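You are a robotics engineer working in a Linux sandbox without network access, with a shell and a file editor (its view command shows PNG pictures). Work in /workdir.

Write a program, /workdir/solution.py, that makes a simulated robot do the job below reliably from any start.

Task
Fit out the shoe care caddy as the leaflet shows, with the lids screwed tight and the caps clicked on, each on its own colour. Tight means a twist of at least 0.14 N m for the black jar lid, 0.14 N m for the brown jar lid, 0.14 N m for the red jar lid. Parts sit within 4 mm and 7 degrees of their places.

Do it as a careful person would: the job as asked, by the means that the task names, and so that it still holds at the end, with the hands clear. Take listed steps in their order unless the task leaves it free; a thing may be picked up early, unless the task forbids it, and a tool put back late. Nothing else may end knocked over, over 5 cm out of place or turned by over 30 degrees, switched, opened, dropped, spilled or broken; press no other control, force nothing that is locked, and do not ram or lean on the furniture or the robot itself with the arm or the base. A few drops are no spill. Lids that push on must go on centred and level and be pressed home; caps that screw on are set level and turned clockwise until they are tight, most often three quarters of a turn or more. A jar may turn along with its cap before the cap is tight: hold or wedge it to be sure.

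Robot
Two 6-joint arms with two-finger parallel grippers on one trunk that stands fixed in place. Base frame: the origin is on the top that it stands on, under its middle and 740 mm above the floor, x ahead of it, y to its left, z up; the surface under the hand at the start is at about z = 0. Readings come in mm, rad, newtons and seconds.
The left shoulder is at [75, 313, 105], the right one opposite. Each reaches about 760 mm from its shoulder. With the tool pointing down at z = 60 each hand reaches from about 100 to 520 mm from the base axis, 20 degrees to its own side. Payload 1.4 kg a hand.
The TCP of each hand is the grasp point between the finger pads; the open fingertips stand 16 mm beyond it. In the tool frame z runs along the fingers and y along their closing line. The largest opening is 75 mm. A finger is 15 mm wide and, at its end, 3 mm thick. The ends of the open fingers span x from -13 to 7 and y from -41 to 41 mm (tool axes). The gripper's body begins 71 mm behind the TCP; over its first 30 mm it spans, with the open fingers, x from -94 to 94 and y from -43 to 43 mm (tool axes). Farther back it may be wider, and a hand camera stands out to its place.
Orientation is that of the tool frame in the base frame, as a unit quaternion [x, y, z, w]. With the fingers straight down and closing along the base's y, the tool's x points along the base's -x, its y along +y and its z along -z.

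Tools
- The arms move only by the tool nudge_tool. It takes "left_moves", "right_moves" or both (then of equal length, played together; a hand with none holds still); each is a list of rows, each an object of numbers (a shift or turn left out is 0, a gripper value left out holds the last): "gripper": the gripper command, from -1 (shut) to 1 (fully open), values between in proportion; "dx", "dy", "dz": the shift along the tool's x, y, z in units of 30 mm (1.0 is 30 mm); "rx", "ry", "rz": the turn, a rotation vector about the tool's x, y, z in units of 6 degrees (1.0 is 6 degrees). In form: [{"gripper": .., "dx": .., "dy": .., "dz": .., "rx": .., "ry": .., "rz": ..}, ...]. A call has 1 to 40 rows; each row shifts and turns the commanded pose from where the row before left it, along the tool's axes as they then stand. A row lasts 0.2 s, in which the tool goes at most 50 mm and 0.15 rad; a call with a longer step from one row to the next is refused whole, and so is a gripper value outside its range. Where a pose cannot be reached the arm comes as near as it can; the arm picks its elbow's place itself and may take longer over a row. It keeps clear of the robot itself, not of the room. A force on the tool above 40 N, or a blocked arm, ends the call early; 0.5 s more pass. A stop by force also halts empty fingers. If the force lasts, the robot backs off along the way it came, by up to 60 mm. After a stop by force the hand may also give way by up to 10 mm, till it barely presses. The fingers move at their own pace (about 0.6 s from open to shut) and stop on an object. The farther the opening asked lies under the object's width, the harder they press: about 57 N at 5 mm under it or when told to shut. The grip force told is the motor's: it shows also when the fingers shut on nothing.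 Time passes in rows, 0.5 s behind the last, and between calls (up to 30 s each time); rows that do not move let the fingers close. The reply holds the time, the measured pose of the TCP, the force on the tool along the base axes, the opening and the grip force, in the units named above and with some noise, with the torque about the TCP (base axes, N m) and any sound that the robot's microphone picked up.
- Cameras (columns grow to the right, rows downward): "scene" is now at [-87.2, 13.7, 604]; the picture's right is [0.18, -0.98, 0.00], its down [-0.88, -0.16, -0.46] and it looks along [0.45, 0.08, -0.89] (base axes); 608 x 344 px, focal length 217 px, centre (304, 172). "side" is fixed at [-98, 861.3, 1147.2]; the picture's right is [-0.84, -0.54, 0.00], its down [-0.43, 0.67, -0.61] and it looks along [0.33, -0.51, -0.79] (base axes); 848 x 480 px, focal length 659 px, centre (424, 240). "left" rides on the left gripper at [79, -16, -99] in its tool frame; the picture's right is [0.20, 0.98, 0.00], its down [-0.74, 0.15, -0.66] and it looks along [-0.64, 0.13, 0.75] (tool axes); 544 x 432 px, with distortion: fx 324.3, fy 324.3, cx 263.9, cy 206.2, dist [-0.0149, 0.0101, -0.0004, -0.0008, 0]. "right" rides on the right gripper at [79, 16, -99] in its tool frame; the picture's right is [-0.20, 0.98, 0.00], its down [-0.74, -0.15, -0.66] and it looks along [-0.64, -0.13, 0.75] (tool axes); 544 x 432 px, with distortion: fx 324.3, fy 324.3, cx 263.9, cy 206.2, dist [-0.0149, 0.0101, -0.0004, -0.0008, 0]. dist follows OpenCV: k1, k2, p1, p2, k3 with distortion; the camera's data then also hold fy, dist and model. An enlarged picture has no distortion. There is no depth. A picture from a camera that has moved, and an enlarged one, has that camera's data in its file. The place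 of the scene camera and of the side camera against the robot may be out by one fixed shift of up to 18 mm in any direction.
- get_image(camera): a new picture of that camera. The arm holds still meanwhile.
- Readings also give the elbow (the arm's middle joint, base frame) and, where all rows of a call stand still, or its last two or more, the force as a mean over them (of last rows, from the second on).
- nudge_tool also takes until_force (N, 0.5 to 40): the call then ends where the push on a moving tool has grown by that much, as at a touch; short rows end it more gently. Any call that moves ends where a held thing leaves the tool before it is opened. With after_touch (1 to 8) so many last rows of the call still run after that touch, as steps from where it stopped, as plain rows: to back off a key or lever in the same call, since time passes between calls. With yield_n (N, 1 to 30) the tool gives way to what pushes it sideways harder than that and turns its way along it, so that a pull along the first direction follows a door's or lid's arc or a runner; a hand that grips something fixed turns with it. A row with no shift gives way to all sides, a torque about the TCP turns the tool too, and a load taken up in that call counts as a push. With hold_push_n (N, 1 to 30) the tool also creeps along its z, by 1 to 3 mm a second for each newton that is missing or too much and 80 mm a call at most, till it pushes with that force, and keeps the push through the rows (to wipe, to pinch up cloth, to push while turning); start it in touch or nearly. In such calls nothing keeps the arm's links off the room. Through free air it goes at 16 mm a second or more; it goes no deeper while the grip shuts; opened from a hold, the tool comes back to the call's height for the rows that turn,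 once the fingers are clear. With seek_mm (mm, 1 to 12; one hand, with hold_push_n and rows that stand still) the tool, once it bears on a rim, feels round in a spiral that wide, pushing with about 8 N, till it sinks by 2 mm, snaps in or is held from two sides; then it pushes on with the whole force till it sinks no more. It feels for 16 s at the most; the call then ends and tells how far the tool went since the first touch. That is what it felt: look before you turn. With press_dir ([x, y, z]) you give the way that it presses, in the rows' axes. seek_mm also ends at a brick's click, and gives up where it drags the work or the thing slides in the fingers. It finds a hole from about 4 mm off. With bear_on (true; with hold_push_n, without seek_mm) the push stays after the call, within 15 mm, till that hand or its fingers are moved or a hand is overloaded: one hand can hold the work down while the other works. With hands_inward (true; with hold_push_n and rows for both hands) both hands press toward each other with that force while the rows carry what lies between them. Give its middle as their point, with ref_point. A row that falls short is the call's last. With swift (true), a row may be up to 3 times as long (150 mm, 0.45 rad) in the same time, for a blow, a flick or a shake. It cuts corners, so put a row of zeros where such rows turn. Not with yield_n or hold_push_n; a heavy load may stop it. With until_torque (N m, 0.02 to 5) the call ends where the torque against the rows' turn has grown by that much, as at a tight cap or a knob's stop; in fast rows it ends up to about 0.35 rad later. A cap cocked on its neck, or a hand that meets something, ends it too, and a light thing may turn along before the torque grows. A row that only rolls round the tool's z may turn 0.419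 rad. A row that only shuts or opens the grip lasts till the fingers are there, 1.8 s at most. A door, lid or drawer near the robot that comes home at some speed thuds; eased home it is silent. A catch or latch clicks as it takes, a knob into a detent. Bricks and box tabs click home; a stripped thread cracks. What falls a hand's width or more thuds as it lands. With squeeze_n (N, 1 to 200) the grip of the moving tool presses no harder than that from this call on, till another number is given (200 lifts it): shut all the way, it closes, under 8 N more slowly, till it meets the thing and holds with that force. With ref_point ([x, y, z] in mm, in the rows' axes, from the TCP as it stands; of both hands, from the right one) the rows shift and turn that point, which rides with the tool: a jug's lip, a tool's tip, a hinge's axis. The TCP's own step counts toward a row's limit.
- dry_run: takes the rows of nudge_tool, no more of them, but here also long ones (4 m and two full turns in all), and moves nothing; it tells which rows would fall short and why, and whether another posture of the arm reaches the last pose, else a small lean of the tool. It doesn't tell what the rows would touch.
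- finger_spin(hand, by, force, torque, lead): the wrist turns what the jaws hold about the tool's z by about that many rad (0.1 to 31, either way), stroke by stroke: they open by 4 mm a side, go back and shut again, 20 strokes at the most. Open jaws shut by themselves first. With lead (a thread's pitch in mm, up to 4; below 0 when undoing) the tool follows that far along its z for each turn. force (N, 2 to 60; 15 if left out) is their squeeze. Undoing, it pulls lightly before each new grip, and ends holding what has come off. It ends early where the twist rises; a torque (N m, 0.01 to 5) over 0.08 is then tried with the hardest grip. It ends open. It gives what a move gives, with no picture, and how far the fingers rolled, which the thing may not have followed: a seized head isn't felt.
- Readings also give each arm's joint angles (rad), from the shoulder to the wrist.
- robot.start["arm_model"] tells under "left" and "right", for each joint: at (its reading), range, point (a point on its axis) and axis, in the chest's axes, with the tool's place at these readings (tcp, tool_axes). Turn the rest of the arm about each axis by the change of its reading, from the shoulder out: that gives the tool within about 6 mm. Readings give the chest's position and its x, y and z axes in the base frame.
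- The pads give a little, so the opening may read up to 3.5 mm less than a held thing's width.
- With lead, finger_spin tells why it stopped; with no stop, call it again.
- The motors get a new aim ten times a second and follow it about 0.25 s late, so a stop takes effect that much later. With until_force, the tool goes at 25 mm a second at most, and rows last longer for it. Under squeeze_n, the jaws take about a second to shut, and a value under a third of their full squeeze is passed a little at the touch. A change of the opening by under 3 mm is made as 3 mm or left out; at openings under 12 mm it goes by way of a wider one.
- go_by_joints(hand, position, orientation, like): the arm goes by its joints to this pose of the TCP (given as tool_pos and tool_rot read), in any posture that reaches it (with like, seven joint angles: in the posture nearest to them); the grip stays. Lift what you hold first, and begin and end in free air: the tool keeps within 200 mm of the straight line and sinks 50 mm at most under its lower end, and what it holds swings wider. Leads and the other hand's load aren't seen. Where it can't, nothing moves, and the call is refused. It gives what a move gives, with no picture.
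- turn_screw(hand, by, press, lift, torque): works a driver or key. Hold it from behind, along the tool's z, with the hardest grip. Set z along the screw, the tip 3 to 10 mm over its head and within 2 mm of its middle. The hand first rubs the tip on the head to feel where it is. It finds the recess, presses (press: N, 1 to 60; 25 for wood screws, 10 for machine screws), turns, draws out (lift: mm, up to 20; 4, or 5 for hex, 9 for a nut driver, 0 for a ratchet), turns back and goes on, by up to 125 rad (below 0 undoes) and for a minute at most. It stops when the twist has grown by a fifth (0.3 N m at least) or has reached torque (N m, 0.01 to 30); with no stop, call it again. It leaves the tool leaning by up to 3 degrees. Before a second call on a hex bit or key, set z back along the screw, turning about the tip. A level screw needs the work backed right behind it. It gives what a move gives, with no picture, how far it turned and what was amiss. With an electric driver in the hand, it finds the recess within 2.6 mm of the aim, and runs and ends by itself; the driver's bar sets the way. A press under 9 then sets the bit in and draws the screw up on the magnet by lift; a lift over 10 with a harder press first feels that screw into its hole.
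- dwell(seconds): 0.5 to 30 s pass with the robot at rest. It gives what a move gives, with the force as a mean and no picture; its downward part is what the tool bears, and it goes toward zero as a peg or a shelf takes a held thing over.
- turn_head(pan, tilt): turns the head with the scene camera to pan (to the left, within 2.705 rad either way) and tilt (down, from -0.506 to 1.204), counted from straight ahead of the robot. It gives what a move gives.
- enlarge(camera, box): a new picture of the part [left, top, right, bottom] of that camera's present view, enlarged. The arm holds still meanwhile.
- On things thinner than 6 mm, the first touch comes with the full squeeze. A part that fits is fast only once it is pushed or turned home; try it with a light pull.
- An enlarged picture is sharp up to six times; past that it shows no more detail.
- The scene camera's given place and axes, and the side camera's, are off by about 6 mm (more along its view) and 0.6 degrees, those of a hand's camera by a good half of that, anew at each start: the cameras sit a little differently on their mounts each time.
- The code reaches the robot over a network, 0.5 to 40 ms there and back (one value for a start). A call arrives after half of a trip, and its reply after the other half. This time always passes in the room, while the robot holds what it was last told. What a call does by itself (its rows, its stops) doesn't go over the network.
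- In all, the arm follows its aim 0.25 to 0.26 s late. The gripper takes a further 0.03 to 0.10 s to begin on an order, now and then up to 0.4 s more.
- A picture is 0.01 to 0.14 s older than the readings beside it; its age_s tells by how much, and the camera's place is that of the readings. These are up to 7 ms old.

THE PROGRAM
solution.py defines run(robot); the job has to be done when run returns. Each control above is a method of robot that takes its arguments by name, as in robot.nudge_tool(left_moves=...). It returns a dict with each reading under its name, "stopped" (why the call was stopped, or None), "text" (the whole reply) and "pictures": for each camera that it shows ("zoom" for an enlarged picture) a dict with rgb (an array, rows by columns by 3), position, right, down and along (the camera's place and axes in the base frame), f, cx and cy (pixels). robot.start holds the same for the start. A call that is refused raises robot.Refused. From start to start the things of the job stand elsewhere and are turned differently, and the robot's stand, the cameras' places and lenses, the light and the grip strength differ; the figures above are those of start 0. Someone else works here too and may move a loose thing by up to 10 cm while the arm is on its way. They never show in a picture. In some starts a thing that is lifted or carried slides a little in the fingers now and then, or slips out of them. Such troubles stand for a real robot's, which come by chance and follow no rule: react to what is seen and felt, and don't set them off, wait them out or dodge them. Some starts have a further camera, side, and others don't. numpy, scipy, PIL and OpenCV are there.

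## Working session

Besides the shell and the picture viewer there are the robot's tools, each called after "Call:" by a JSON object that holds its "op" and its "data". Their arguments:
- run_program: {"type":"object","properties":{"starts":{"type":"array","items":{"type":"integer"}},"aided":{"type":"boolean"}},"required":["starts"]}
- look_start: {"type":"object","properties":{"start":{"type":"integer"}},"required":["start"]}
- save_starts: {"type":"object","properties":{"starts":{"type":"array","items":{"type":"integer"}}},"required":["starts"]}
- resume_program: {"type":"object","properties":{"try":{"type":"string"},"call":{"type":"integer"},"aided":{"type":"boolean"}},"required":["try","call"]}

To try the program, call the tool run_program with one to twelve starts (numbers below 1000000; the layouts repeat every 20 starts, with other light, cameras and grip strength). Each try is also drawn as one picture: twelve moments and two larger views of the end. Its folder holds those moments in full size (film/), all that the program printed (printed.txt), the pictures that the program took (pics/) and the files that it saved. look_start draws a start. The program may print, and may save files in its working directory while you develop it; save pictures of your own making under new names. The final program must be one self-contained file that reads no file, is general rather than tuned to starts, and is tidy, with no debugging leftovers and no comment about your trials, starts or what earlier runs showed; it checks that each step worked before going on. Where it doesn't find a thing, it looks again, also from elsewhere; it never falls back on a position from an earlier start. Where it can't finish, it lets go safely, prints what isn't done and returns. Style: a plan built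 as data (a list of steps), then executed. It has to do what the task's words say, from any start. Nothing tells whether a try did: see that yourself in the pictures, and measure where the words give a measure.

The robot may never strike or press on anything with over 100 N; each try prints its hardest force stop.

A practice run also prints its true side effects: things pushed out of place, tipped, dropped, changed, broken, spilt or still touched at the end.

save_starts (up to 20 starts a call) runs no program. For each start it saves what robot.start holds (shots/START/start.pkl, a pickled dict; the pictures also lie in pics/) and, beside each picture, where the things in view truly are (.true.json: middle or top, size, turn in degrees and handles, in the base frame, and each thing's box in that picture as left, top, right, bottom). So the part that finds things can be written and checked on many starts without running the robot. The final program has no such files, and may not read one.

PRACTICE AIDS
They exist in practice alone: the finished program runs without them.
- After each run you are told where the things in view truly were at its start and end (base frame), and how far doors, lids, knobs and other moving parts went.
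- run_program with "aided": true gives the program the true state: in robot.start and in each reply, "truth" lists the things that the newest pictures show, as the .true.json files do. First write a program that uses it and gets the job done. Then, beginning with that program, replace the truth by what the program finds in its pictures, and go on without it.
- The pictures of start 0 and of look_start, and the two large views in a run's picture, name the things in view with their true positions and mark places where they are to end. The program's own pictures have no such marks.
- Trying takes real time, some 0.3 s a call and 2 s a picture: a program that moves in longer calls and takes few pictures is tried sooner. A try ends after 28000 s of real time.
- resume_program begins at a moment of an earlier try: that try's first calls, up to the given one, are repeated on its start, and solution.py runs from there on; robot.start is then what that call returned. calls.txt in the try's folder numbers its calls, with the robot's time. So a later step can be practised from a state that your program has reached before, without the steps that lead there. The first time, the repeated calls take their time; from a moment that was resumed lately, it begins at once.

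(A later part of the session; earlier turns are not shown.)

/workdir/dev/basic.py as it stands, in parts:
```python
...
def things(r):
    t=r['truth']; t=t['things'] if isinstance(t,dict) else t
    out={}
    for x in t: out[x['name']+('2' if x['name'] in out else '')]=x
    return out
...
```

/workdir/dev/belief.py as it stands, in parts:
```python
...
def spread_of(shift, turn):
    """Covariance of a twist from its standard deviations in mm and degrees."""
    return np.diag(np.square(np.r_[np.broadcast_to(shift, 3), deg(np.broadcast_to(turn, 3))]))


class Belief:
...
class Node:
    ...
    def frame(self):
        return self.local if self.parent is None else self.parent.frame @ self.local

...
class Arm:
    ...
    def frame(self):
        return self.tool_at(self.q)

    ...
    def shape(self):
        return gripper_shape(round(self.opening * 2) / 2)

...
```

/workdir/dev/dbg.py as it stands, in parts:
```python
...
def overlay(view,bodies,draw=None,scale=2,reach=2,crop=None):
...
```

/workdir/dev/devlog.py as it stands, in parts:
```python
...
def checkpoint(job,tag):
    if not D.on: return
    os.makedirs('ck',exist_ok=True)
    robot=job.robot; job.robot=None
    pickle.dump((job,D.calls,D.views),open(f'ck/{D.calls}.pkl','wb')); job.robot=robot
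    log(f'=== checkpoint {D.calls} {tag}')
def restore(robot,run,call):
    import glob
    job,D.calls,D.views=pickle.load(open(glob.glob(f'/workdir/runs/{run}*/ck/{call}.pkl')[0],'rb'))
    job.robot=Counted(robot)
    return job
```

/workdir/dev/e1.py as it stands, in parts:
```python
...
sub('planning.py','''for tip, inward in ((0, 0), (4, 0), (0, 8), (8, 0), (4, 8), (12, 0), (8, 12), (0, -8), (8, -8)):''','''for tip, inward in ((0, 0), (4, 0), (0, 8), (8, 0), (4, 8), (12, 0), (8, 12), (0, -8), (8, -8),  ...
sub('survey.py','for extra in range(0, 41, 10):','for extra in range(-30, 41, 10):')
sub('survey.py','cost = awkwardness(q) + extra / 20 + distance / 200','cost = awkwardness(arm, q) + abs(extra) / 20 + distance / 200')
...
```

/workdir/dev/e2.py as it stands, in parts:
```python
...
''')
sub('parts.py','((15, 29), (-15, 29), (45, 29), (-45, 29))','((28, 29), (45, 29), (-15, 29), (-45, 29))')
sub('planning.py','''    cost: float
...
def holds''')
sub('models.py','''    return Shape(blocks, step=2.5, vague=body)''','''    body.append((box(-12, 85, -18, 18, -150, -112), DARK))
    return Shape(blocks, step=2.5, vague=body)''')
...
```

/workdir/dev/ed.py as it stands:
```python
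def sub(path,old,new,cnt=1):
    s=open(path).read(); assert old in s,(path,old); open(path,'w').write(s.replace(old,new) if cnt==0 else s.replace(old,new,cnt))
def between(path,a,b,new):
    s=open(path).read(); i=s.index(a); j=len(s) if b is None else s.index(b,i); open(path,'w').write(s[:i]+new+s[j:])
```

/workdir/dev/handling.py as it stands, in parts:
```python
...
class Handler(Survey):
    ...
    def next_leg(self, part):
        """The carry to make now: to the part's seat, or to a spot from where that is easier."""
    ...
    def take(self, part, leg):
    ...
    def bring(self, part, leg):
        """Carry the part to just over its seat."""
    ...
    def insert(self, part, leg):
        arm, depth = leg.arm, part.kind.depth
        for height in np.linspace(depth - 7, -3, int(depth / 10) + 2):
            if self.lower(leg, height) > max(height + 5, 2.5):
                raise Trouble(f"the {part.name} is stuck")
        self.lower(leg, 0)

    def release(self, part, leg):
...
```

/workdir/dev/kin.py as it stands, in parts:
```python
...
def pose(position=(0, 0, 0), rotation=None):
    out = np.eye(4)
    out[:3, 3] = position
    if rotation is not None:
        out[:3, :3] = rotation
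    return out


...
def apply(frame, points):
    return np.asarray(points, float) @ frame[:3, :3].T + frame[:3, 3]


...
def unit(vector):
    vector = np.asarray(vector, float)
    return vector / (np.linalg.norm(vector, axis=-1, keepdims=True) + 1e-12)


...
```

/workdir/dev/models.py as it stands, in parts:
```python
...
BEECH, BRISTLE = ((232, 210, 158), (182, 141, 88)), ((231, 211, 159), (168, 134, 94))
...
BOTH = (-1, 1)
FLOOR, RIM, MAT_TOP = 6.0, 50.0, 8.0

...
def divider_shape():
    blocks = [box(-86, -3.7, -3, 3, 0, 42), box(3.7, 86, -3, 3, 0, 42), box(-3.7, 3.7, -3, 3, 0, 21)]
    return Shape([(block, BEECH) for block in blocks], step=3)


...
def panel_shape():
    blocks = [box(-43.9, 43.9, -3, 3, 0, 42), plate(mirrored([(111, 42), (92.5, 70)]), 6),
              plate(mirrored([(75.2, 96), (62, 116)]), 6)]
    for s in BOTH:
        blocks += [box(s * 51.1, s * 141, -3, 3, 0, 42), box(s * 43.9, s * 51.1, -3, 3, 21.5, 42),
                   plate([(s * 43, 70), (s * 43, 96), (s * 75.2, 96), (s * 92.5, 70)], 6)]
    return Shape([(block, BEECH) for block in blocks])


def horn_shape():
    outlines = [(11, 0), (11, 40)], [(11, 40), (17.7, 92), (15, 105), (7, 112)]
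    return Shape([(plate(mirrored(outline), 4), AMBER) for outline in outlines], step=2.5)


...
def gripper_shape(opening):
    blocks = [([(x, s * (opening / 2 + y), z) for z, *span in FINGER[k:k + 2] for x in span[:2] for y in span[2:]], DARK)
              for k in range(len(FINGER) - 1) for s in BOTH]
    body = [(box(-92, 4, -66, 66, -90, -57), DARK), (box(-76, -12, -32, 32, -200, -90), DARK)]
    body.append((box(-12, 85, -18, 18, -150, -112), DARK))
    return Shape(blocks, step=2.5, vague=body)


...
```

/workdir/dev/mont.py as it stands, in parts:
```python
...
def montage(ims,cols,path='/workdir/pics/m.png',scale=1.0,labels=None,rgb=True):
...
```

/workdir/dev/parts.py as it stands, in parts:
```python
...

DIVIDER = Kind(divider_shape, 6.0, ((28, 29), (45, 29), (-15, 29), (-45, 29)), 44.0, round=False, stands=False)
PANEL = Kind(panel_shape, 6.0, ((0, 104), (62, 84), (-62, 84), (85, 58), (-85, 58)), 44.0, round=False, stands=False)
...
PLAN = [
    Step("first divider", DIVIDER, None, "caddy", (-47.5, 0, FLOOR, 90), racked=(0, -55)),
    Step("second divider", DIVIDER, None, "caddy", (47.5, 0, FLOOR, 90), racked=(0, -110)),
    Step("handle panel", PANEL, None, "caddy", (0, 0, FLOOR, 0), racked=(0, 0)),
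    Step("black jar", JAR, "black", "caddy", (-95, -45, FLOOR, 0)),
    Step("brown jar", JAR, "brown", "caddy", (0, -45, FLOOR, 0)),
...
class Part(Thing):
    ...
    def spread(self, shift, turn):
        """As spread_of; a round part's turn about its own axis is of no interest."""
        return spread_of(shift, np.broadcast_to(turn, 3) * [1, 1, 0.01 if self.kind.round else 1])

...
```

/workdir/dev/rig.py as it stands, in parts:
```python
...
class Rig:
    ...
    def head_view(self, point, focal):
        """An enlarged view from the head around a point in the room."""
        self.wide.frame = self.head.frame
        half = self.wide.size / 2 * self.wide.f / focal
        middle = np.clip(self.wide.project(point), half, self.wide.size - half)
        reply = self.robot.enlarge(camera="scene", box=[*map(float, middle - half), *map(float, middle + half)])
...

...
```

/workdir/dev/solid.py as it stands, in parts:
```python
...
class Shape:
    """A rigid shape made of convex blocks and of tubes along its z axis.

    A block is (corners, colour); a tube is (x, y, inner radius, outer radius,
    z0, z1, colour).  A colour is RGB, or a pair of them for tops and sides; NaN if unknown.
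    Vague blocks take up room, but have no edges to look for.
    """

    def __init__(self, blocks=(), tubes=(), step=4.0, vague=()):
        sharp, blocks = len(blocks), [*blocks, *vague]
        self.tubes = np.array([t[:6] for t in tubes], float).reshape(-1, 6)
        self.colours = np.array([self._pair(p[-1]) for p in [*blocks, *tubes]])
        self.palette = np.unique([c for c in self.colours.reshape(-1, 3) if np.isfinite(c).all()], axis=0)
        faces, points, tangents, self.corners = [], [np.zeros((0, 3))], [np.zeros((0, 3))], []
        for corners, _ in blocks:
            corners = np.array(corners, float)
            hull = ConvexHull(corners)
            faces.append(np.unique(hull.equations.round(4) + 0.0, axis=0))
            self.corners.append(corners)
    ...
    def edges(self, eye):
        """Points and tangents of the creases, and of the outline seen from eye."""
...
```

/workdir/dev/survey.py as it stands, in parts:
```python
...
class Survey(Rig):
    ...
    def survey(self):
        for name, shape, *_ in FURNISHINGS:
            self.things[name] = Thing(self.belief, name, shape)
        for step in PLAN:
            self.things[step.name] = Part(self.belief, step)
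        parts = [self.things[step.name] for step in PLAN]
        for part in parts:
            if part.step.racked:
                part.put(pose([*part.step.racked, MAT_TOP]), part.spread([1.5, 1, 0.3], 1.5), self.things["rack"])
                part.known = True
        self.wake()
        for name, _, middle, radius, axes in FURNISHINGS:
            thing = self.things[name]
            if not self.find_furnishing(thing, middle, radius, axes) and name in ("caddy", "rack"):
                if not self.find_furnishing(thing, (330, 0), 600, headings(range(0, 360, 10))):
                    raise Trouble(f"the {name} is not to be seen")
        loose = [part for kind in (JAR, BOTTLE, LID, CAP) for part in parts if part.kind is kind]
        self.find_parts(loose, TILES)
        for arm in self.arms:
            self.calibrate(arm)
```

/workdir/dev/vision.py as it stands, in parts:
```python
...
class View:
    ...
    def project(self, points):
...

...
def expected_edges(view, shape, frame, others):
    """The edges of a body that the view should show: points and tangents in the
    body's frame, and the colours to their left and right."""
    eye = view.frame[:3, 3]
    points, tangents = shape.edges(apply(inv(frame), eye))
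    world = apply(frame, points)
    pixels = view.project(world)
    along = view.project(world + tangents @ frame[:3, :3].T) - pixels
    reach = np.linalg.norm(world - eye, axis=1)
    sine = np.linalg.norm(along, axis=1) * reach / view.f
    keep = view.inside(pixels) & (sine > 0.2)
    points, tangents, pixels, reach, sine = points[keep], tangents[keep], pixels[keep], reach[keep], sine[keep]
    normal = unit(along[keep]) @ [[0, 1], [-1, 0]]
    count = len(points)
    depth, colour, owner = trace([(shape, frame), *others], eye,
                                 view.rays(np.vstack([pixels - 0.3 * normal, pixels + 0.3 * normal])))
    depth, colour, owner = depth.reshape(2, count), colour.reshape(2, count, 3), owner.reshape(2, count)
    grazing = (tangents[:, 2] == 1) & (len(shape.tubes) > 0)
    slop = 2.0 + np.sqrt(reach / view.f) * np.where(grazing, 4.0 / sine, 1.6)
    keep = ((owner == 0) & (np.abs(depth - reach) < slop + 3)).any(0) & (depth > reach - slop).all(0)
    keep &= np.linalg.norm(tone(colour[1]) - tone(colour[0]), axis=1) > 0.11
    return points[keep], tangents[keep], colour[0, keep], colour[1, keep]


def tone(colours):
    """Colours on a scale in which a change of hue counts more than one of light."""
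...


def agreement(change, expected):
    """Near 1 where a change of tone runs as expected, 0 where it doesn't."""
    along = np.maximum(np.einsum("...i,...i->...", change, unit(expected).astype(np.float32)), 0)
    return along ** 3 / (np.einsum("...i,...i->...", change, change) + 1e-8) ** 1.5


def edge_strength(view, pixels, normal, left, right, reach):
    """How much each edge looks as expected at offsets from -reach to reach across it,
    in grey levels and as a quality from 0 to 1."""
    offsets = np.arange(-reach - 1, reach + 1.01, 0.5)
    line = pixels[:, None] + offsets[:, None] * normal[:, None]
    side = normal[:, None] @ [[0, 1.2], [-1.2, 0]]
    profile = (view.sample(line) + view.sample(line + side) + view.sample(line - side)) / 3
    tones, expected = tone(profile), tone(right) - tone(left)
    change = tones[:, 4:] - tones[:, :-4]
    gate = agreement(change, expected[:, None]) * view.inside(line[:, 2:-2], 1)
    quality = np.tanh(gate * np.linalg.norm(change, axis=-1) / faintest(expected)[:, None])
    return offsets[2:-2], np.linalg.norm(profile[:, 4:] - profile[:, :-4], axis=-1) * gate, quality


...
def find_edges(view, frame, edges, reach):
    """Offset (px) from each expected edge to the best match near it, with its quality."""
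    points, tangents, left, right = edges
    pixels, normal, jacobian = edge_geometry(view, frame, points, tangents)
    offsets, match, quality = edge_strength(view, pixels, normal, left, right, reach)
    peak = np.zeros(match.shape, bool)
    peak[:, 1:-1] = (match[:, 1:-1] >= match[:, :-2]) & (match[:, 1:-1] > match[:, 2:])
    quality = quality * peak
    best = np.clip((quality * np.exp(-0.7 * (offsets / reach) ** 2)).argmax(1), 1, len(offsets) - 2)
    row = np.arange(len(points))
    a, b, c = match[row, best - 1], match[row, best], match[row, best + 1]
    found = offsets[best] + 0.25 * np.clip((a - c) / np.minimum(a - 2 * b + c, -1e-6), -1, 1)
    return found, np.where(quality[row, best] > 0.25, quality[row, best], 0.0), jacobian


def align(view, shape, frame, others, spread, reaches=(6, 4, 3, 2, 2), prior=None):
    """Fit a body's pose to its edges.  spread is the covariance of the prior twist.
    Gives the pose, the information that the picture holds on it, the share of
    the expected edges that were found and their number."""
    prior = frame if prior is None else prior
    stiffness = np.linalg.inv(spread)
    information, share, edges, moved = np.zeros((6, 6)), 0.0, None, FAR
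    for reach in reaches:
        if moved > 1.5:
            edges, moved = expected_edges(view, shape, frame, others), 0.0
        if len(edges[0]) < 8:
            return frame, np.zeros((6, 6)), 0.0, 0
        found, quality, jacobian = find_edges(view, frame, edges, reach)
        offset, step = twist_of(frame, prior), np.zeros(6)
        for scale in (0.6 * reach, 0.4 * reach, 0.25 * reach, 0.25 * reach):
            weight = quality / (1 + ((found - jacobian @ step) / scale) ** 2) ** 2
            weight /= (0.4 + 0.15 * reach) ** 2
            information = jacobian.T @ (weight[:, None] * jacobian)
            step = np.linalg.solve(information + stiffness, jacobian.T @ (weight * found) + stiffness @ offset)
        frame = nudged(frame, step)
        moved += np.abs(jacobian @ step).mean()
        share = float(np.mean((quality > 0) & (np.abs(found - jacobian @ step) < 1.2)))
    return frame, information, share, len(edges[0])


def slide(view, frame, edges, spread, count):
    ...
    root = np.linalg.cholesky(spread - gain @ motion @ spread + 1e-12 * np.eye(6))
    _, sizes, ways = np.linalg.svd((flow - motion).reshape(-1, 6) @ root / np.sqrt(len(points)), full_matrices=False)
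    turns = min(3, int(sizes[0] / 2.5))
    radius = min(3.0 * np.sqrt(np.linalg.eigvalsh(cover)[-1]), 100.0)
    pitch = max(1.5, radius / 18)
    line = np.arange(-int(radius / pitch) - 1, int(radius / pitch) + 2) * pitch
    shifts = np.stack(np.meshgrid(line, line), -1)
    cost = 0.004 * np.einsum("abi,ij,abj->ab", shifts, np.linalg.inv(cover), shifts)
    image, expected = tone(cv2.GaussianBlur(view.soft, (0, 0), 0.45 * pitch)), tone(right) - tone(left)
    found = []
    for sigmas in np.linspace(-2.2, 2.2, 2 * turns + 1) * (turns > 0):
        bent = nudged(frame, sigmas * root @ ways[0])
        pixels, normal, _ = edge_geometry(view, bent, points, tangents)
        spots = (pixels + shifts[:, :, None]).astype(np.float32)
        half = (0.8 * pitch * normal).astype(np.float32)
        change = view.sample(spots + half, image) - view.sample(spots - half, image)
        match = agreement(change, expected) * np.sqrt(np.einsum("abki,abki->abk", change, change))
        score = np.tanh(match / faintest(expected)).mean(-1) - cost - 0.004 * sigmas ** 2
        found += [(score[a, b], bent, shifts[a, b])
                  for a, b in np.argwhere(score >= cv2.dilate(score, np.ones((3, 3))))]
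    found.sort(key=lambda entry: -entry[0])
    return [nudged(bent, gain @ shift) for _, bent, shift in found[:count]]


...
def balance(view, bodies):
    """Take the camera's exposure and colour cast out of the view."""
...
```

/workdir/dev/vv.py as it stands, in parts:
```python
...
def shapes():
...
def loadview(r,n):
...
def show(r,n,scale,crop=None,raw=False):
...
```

View /workdir/pics/m.png

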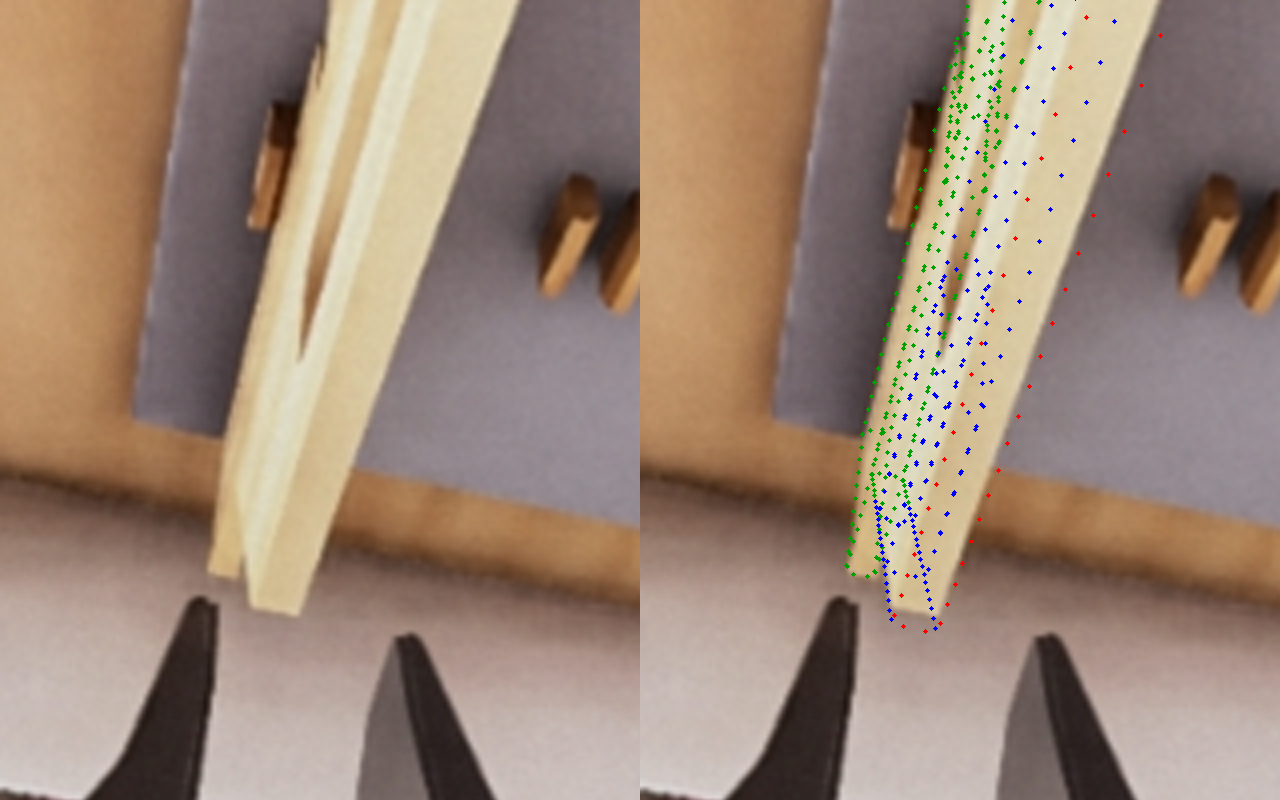

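```bash
cd /workdir/dev; cat > e3.py <<'EOF'
from ed import *
sub('solid.py','''    Vague blocks take up room, but have no edges to look for.
    """

    def __init__(self, blocks=(), tubes=(), step=4.0, vague=()):
        sharp, blocks = len(blocks), [*blocks, *vague]
''','''    Vague blocks take up room, but have no edges to look for.  On a glossy shape
    any face may be the brightest.
    """

    def __init__(self, blocks=(), tubes=(), step=4.0, vague=(), glossy=False):
        sharp, blocks, self.glossy = len(blocks), [*blocks, *vague], glossy
''')
sub('vision.py','''    body's frame, and the colours to their left and right."""''','''    body's frame, the change of tone across them, and which may run either way."""''')
sub('vision.py','''    keep &= np.linalg.norm(tone(colour[1]) - tone(colour[0]), axis=1) > 0.11
    return points[keep], tangents[keep], colour[0, keep], colour[1, keep]
''','''    change, either = tone(colour[1]) - tone(colour[0]), (owner == 0).all(0) & shape.glossy
    keep &= np.linalg.norm(change, axis=1) > 0.11
    return points[keep], tangents[keep], change[keep], either[keep]
''')
sub('vision.py','''def agreement(change, expected):
    """Near 1 where a change of tone runs as expected, 0 where it doesn't."""
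    along = np.maximum(np.einsum("...i,...i->...", change, unit(expected).astype(np.float32)), 0)
''','''def agreement(change, expected, either):
    """Near 1 where a change of tone runs as expected, 0 where it doesn't."""
    along = np.einsum("...i,...i->...", change, unit(expected).astype(np.float32))
    along = np.maximum(along, -along * either)
''')
sub('vision.py','def edge_strength(view, pixels, normal, left, right, reach):','def edge_strength(view, pixels, normal, expected, either, reach):')
sub('vision.py','''    tones, expected = tone(profile), tone(right) - tone(left)
''','''    tones = tone(profile)
''')
sub('vision.py','agreement(change, expected[:, None])','agreement(change, expected[:, None], either[:, None])')
sub('vision.py','points, tangents, left, right =','points, tangents, expected, either =',0)
sub('vision.py','normal, left, right, reach)','normal, expected, either, reach)',0)
sub('vision.py','image, expected = tone(cv2.GaussianBlur(view.soft, (0, 0), 0.45 * pitch)), tone(right) - tone(left)','image = tone(cv2.GaussianBlur(view.soft, (0, 0), 0.45 * pitch))')
sub('vision.py','match = agreement(change, expected) *','match = agreement(change, expected, either) *')
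sub('vision.py','''        share = float(np.mean((quality > 0) & (np.abs(found - jacobian @ step) < 1.2)))
''','''        hit = (quality > 0) & (np.abs(found - jacobian @ step) < 1.2)
        share = float(hit.sum() / max(np.sum(hit | ~edges[3]), 1))
''')
sub('models.py','for block in blocks], step=3)','for block in blocks], step=3, glossy=True)')
sub('models.py','return Shape([(block, BEECH) for block in blocks])','return Shape([(block, BEECH) for block in blocks], glossy=True)')
sub('models.py','for outline in outlines], step=2.5)','for outline in outlines], step=2.5, glossy=True)')
sub('models.py','FLOOR, RIM, MAT_TOP = 6.0,','FLOOR, RIM, MAT_TOP = 8.0,')
sub('parts.py','44.0, round','42.0, round',0)
sub('parts.py','30.3,','28.3,'); sub('parts.py','11.6)','9.6)'); sub('parts.py','19.6)','17.6)'); sub('parts.py','31.6,','29.6,')
sub('survey.py','part.spread([1.5, 1, 0.3], 1.5)','part.spread([0.6, 0.4, 0.2], 0.5)')
EOF
python e3.py; cat > s6.py <<'EOF'
from vv import *
S=shapes(); ims=[]
for r,n,crop,sc in (('011_start12',11,None,2),('011_start11',11,None,2)):
    v,p,fits=loadview(r,n)
    rack=[v.frame@f[1] for f in fits if f[0]=='rack'][-1]
    B=[(S['rack'],rack)]+[(S[s.name],rack@pose([*s.racked,8])) for s in PLAN if s.racked]
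    ims.append(overlay(v,B,scale=sc,crop=crop))
montage(ims,2)
EOF
OMP_NUM_THREADS=1 python s6.py
```

```text
(no output)
```

View /workdir/pics/m.png

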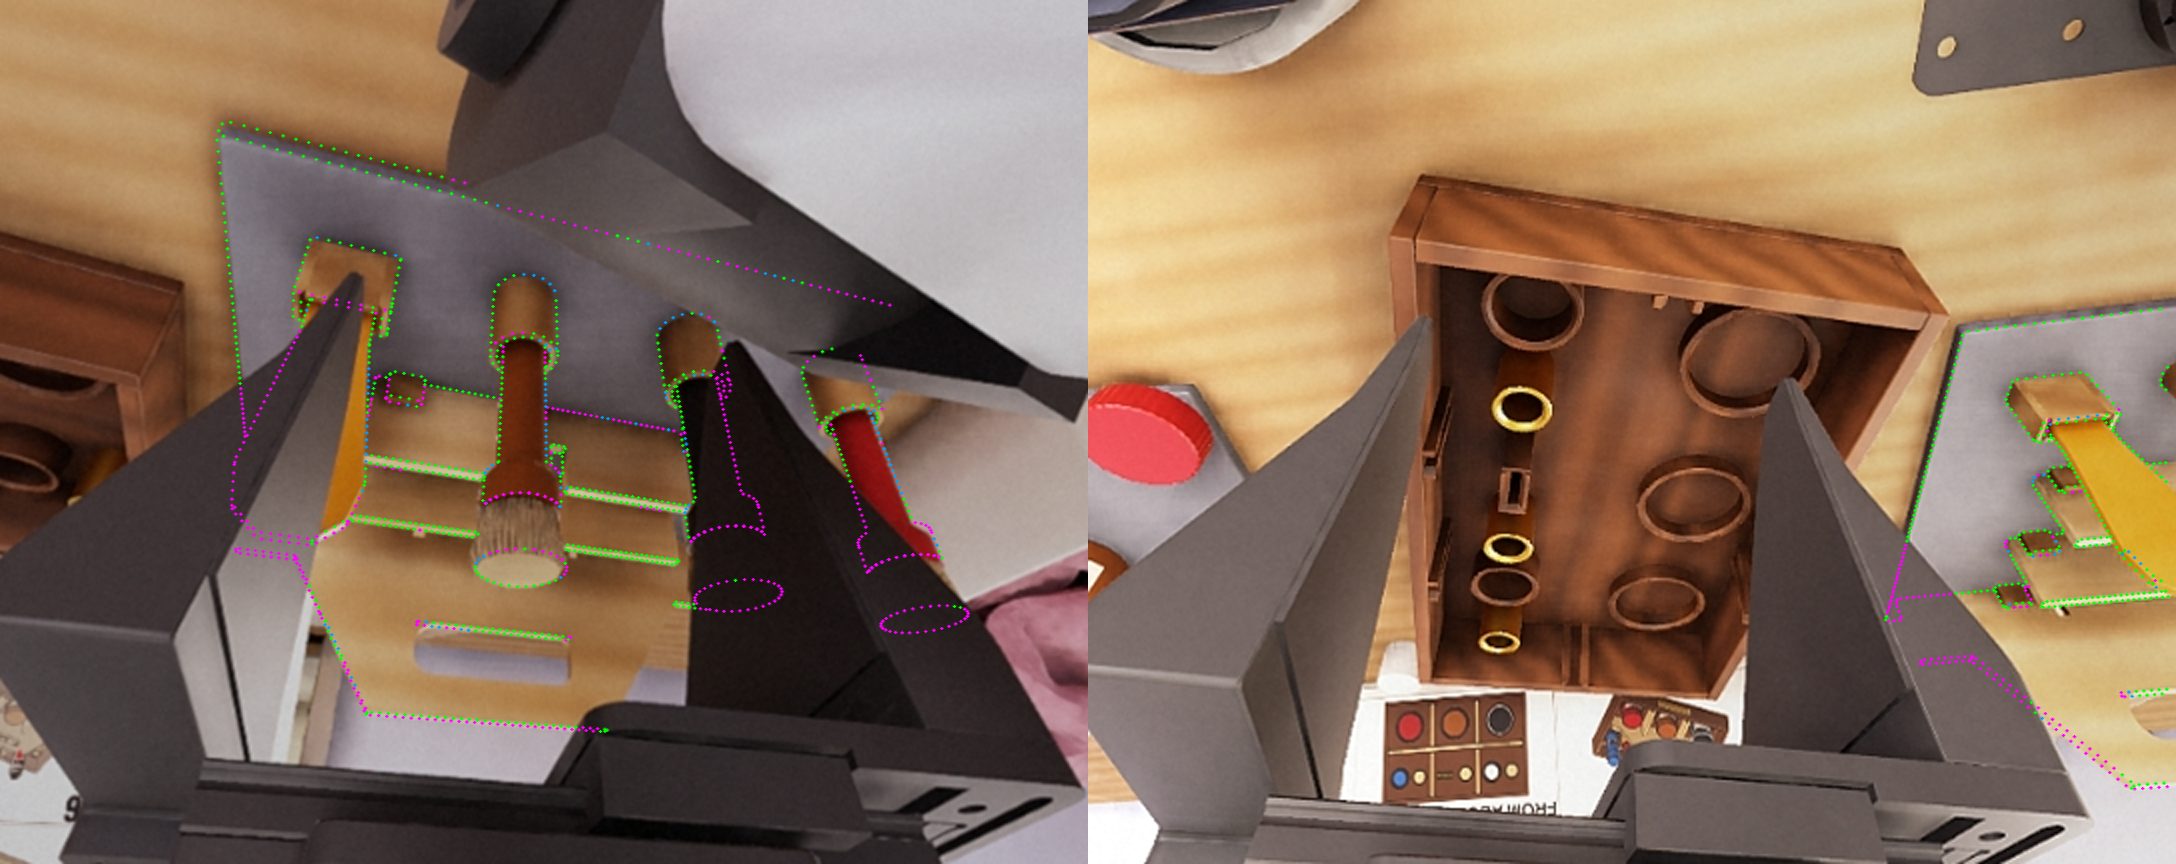

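```bash
cd /workdir/dev; cat >> devlog.py <<'EOF'
def refresh(job):
    import survey,belief,parts
    S={n:s for n,s,*_ in survey.FURNISHINGS}
    for n,t in job.things.items():
        if n in S: t.shape=S[n]
    for st in parts.PLAN:
        new=parts.Part(belief.Belief(),st); t=job.things[st.name]
        for k,v in new.__dict__.items():
            if k in('shape','step','kind','seat','skin') or k not in t.__dict__: setattr(t,k,v)
    new=type(job)(job.robot)
    for k,v in new.__dict__.items():
        if k not in job.__dict__: setattr(job,k,v)
    for a,b in zip(job.arms,new.arms):
        for k,v in b.__dict__.items():
            if k not in a.__dict__: setattr(a,k,v)
    return job
EOF
cat > ../solution.py <<'EOF'
import os
os.environ['OMP_NUM_THREADS']='1'
import sys
sys.path.insert(0,'/workdir/dev')
from handling import *
def run(robot):
    s=refresh(restore(robot,'016_start12',70))
    for step in PLAN[:2]: s.things[step.name].local[2,3]=8
    s.head_view(apply(s.things['handle panel'].frame,[0,0,60]),1300)
    for step in PLAN[2:7]:
        part=s.things[step.name]
        while True:
            leg=s.leg=s.next_leg(part)
            s.take(part,leg); s.bring(part,leg); checkpoint(s,'over '+part.name)
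            if step.action!='insert' and leg.base: return
            s.insert(part,leg); s.release(part,leg); checkpoint(s,'done '+part.name)
            if leg.base: break
EOF
```

```text
(no output)
```

Call:
{"op": "resume_program", "data": {"try": "runs/016_start12", "call": 70, "aided": true}}

```text
start 12: the program crashed; ended at 206 s after 16 calls; force stops 0; side effects: caddy handle is still touched; caddy handle does not stay where it was left; picture: runs/017_start12/film.png
truly, at the start (base frame, mm): shoe care caddy middle [330.0, 9.0, 25.0], turned -96.0 degrees; slotted divider middle [337.0, 333.0, 29.0], turned -90.0 degrees; slotted divider middle [282.0, 333.0, 29.0], turned -90.0 degrees; handle panel middle [392.0, 333.0, 66.0], turned -90.0 degrees; black dauber middle [215.0, 368.0, 64.0], turned -90.0 degrees; brown dauber middle [215.0, 298.0, 64.0], turned -90.0 degrees; red dauber middle [215.0, 438.0, 64.0], turned -90.0 degrees; shoe horn middle [215.0, 233.0, 64.0], turned -90.0 degrees; black polish jar middle [293.0, -210.0, 31.0], turned -90.0 degrees; brown polish jar middle [293.0, -293.0, 31.0], turned -90.0 degrees; red polish jar middle [280.0, -363.0, 31.0], turned 16.0 degrees; white cleaner bottle middle [378.0, -323.0, 55.0], turned -90.0 degrees; blue gloss bottle middle [374.0, -394.0, 55.0], turned 24.0 degrees; black jar lid middle [170.0, -284.0, 15.0], turned -80.0 degrees; brown jar lid middle [193.0, -382.0, 16.0], turned -156.0 degrees; red jar lid middle [210.0, -210.0, 16.0], turned -90.0 degrees
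truly, at the end (base frame, mm): shoe care caddy middle [330.0, 9.0, 25.0], turned -96.0 degrees; slotted divider middle [336.0, 56.0, 29.0], turned 174.0 degrees; slotted divider middle [326.0, -39.0, 29.0], turned 174.0 degrees; handle panel middle [330.0, 6.0, 101.0], turned 84.0 degrees; black dauber middle [215.0, 368.0, 64.0], turned -90.0 degrees; brown dauber middle [215.0, 298.0, 64.0], turned -90.0 degrees; red dauber middle [215.0, 438.0, 64.0], turned -90.0 degrees; shoe horn middle [215.0, 233.0, 64.0], turned -90.0 degrees; black polish jar middle [293.0, -210.0, 31.0], turned -90.0 degrees; brown polish jar middle [293.0, -293.0, 31.0], turned -90.0 degrees; red polish jar middle [280.0, -363.0, 31.0], turned 16.0 degrees; white cleaner bottle middle [378.0, -323.0, 55.0], turned -90.0 degrees; blue gloss bottle middle [374.0, -394.0, 55.0], turned 24.0 degrees; black jar lid middle [170.0, -284.0, 15.0], turned -80.0 degrees; brown jar lid middle [193.0, -382.0, 16.0], turned -156.0 degrees; red jar lid middle [210.0, -210.0, 16.0], turned -90.0 degrees
Traceback (most recent call last):
  File "solution.py", line 16, in run
    s.insert(part,leg); s.release(part,leg); checkpoint(s,'done '+part.name)
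    ~~~~~~~~^^^^^^^^^^
  File "/workdir/dev/handling.py", line 150, in insert
    raise Trouble(f"the {part.name} is stuck")
rig.Trouble: the handle panel is stuck
```

```bash
cd /workdir/dev; ./lg 017 | grep -v "^view"; cat > s6.py <<'EOF'
from vv import *
S=shapes()
v,p,fits=loadview('017',28)
B=[(S[k],f) for k,f in p['things'].items()]; names=list(p['things']); balance(v,B)
f=align(v,S['handle panel'],p['things']['handle panel'],[b for b,n in zip(B,names) if n!='handle panel'],spread_of(2,0.2))
B[names.index('handle panel')]=(S['handle panel'],f[0]); print(f[2:])
montage([overlay(v,B,draw=[names.index('handle panel')],scale=2),show('017',30,1.6),show('017',31,1.6),show('017',33,1.6)],2)
EOF
OMP_NUM_THREADS=1 python s6.py
```

```text
leg handle panel left to caddy cost 4.8 sweep 0 hold [57.38 0. 90.83] [0.34 0. -0.94]
#72 t=182.0 l n=18 g=18.0 tool=[392.34 370.9 162.88] F=[-1.1 -0.4 -0.3] M=[-0.01 -0.04 -0.03] w=18.1 ff=0.1 
 fit v29 rack: share 0.81 n 267 blur 1.4 d [-0.71 -1.5 -0.18] [-0.32 0.13 -0.36] chi 3.0
 fit v29 handle panel: share 0.78 n 96 blur 6.3 d [0.99 -0.67 -0.29] [-0.83 1.29 0.17] chi 1.4
#74 t=185.2 l n=11 tool=[390.82 392.08 100.55] F=[-1.9 -0.7 -0.5] M=[-0.01 0. 0.01] w=18.1 ff=0.0 
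 fit v30 left: share 0.54 n 107 blur 0.4 d [0.03 0.16 -0.05] [0.07 -0. 0.22] chi 1.8
 fit v30 rack: share 0.74 n 190 blur 1.0 d [0.92 -0.26 -0.29] [-0.19 0.05 -0.08] chi 2.1
 fit v30 handle panel: share 0.62 n 121 blur 1.4 d [-0.13 0.84 -0.66] [0.04 -0.3 -0.02] chi 3.1
 fit v30 handle panel: share 0.73 n 112 blur 21.0 d [0.56 0.12 -3.52] [0.21 1.08 -0.65] chi 1.3
#76 t=187.4 l n=1 tool=[391.32 391.72 97.58] F=[0.6 0.2 0.3] M=[0.01 0.01 -0.05] w=18.1 ff=0.1 
#77 t=188.3 l n=1 g=0.0 tool=[391.1 392.41 97.66] F=[1.4 -0.4 0.1] M=[-0.07 -0.02 0.03] w=5.5 ff=57.4 
#78 t=190.5 l n=8 tool=[391. 393.23 125.97] F=[0. 0.1 0.4] M=[0.05 -0.01 0.02] w=5.5 ff=57.0 
 fit v31 handle panel: share 0.71 n 119 blur 4.6 d [1.91 0.16 1.35] [-0.17 -1.38 0.31] chi 1.1
#80 t=199.8 l n=39 tool=[320.54 -48.04 155.79] F=[1.5 -2.1 0.5] M=[-0.04 0.01 0.01] w=5.5 ff=56.5 
 fit v32 handle panel: share 0.90 n 120 blur 2.3 d [-1.27 0.06 -0.29] [0.06 0.52 -0.25] chi 1.5
 fit v32 caddy: share 0.89 n 309 blur 1.8 d [-1.06 1.88 0.26] [0.28 -0.01 0.31] chi 2.5
rel [-1.08 2.05 56.76 0.49 -0.02 -0.13]
#82 t=201.4 l n=3 tool=[320.22 -47.46 147.74] F=[1.5 -1.2 -0.9] M=[-0.03 0.01 0.01] w=5.5 ff=57.1 
 fit v33 handle panel: share 0.89 n 122 blur 0.5 d [-0.38 -0.08 0.15] [-0.08 0.08 -0.08] chi 0.8
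 fit v33 caddy: share 0.90 n 329 blur 0.6 d [-0.31 -0.49 0.02] [0.06 -0.03 0.23] chi 1.6
rel [-0.5 1.08 48.9 0.48 -0.02 -0.1]
#84 t=202.8 l n=2 tool=[320.71 -47.33 143.09] F=[-0.6 0.4 -1.1] M=[-0.07 0.01 0.02] w=5.5 ff=57.2 
=== checkpoint 84 over handle panel
#85 t=204.5 l n=6 tool=[319.78 -46.81 138.75] F=[0.2 2.3 8.3] M=[-0.42 0.13 -0.03] w=5.5 ff=57.1 
lower 35.0 [-1.28 0.96 38.94 0.04 0.94 -0.16]
#86 t=206.1 l n=5 tool=[318.7 -44.81 135.13] F=[0.2 4.8 13.] M=[-0.66 0.1 -0.06] w=5.5 ff=57.0 
lower 27.4 [0.86 2.02 35.48 -0.11 0.77 -0.13]
(0.33624454148471616, 309)
```

View /workdir/pics/m.png

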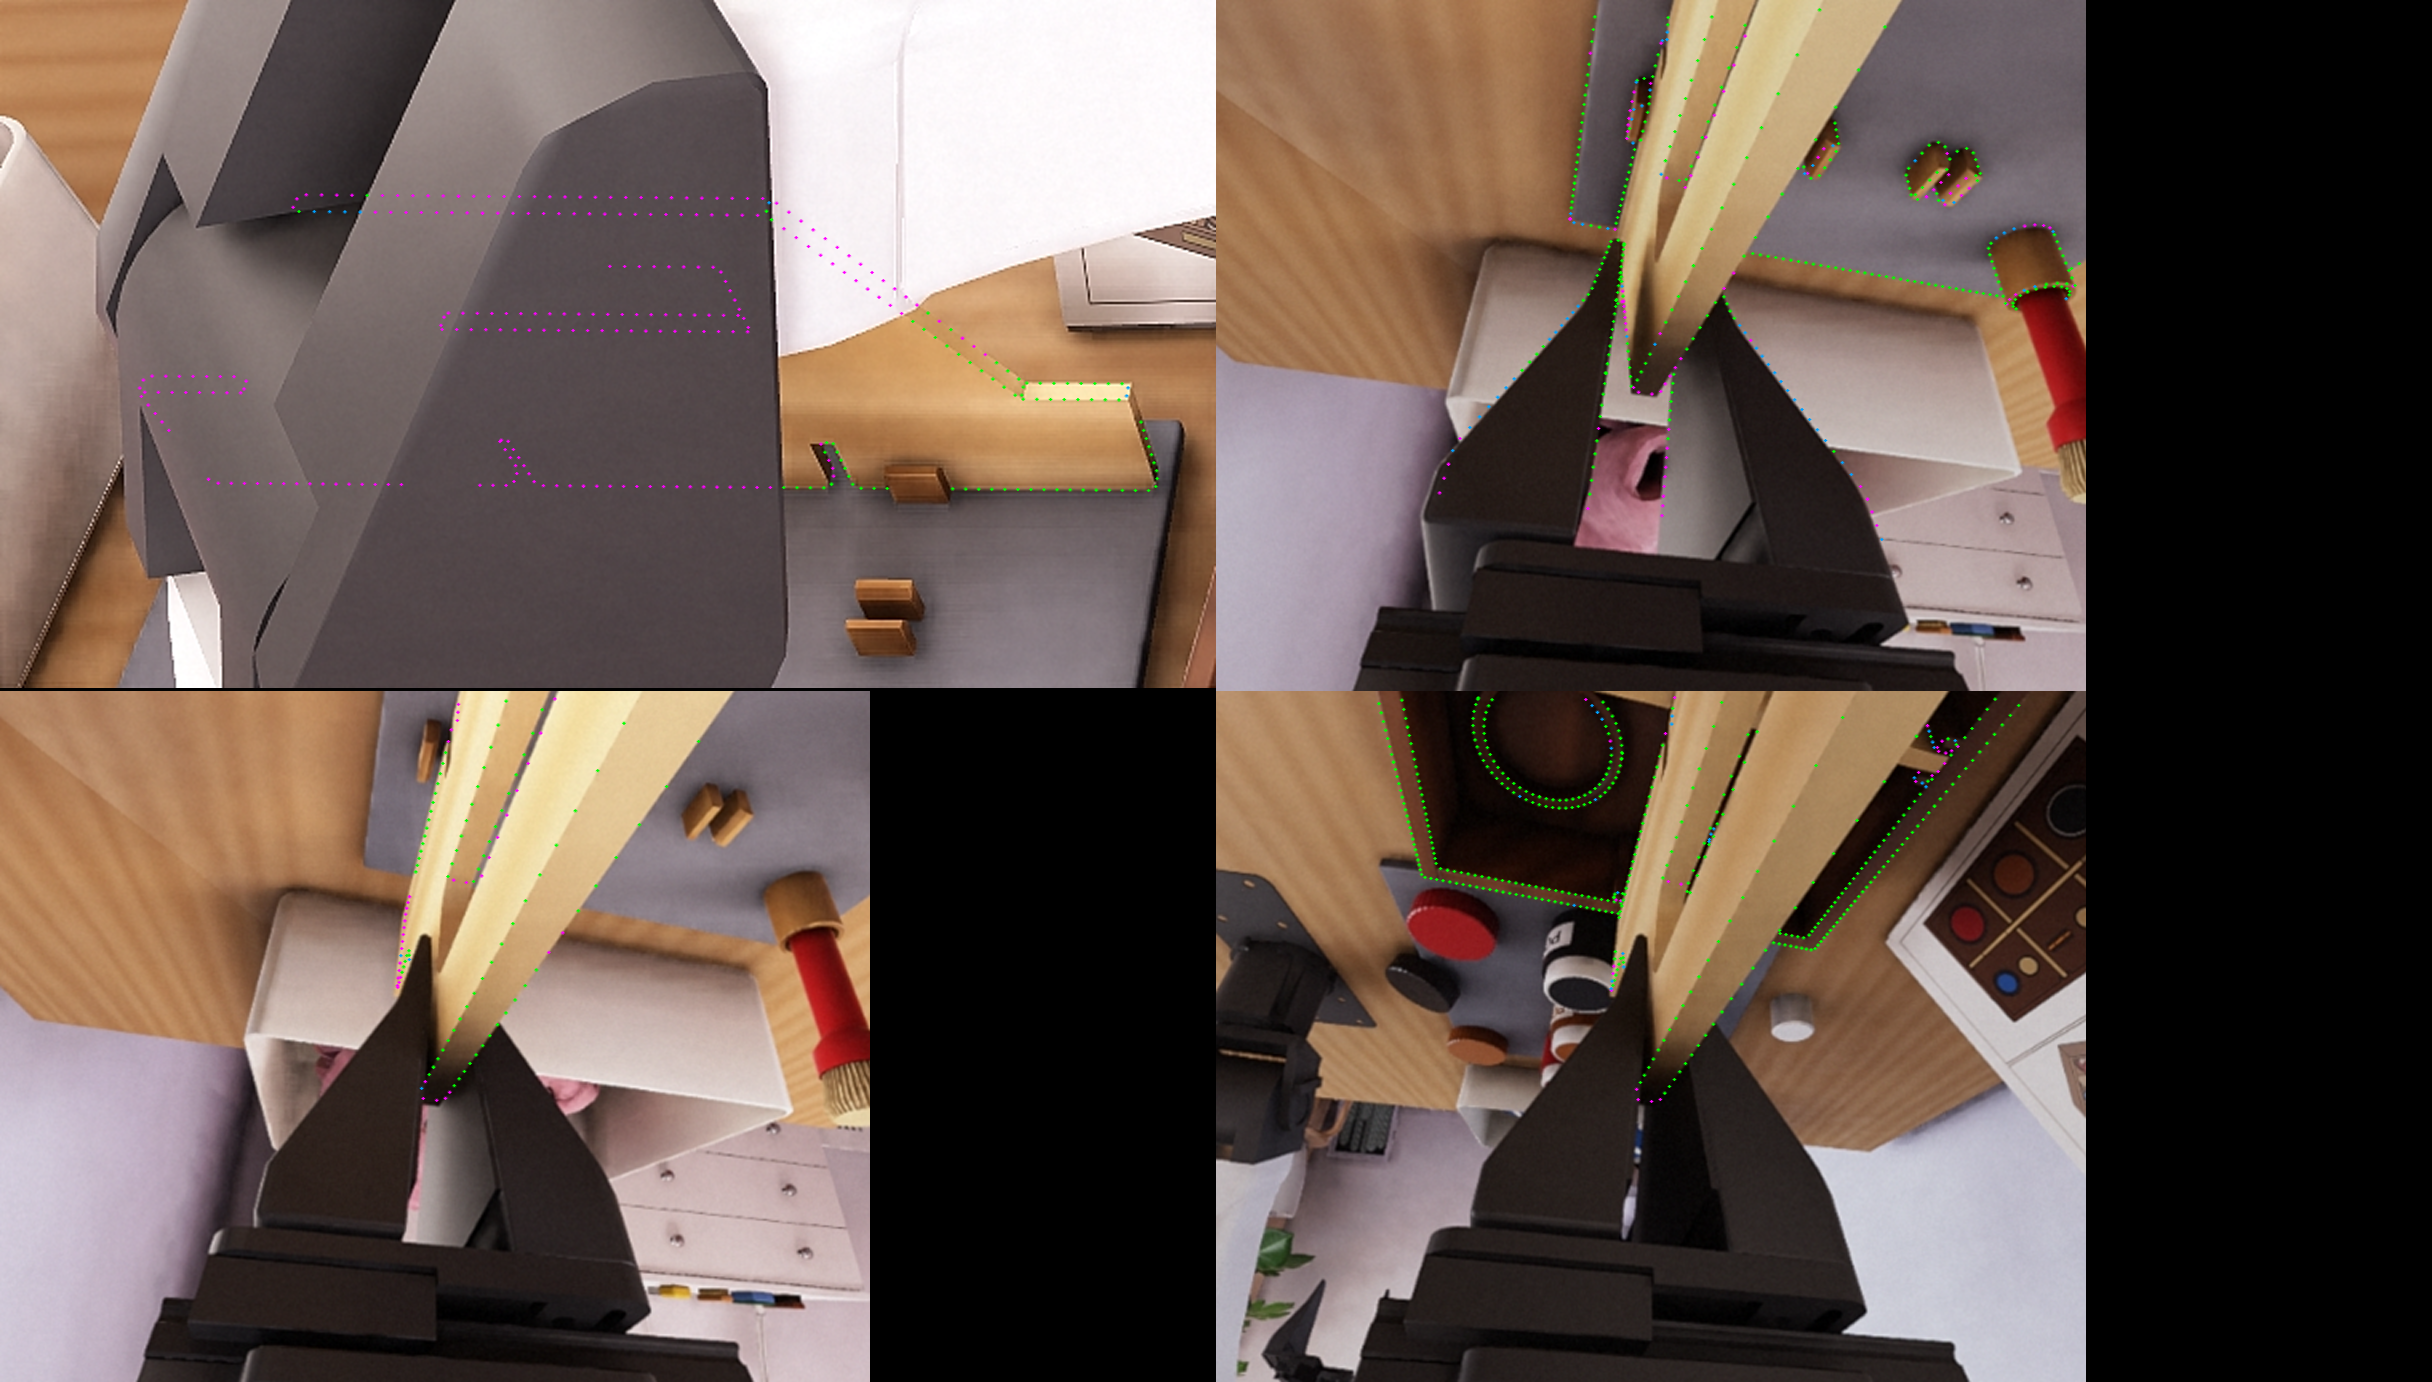

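```bash
cd /workdir/dev; cat > s6.py <<'EOF'
from vv import *
S=shapes(); ims=[]
def wire(v,shape,fr,crop,k):
    im=cv2.resize(v.rgb,None,fx=k,fy=k,interpolation=cv2.INTER_CUBIC)[crop[1]*k:crop[3]*k,crop[0]*k:crop[2]*k].copy()
    e=expected_edges(v,shape,fr,[]); px=v.project(apply(fr,e[0]))
    for q in px: cv2.circle(im,tuple(((q+0.5-crop[:2])*k).astype(int)),2,(255,0,0),-1)
    return im
for n in (29,30):
    v,p,fits=loadview('017',n)
    rack=[v.frame@f[1] for f in fits if f[0]=='rack'][-1]
    fr=rack@pose([0,0,8])
    ims.append(wire(v,S['handle panel'],fr,(220,0,400,270),4)); print(apply(inv(fr),v.frame[:3,3]))
v,p,fits=loadview('017',30)
ims.append(wire(v,gripper_shape(18),p['arms']['left'][0],(130,130,400,400),4))
montage(ims,3)
EOF
OMP_NUM_THREADS=1 python s6.py
```

```text
[ 68.98  21.   221.54]
[ 47.96  20.54 156.59]
```

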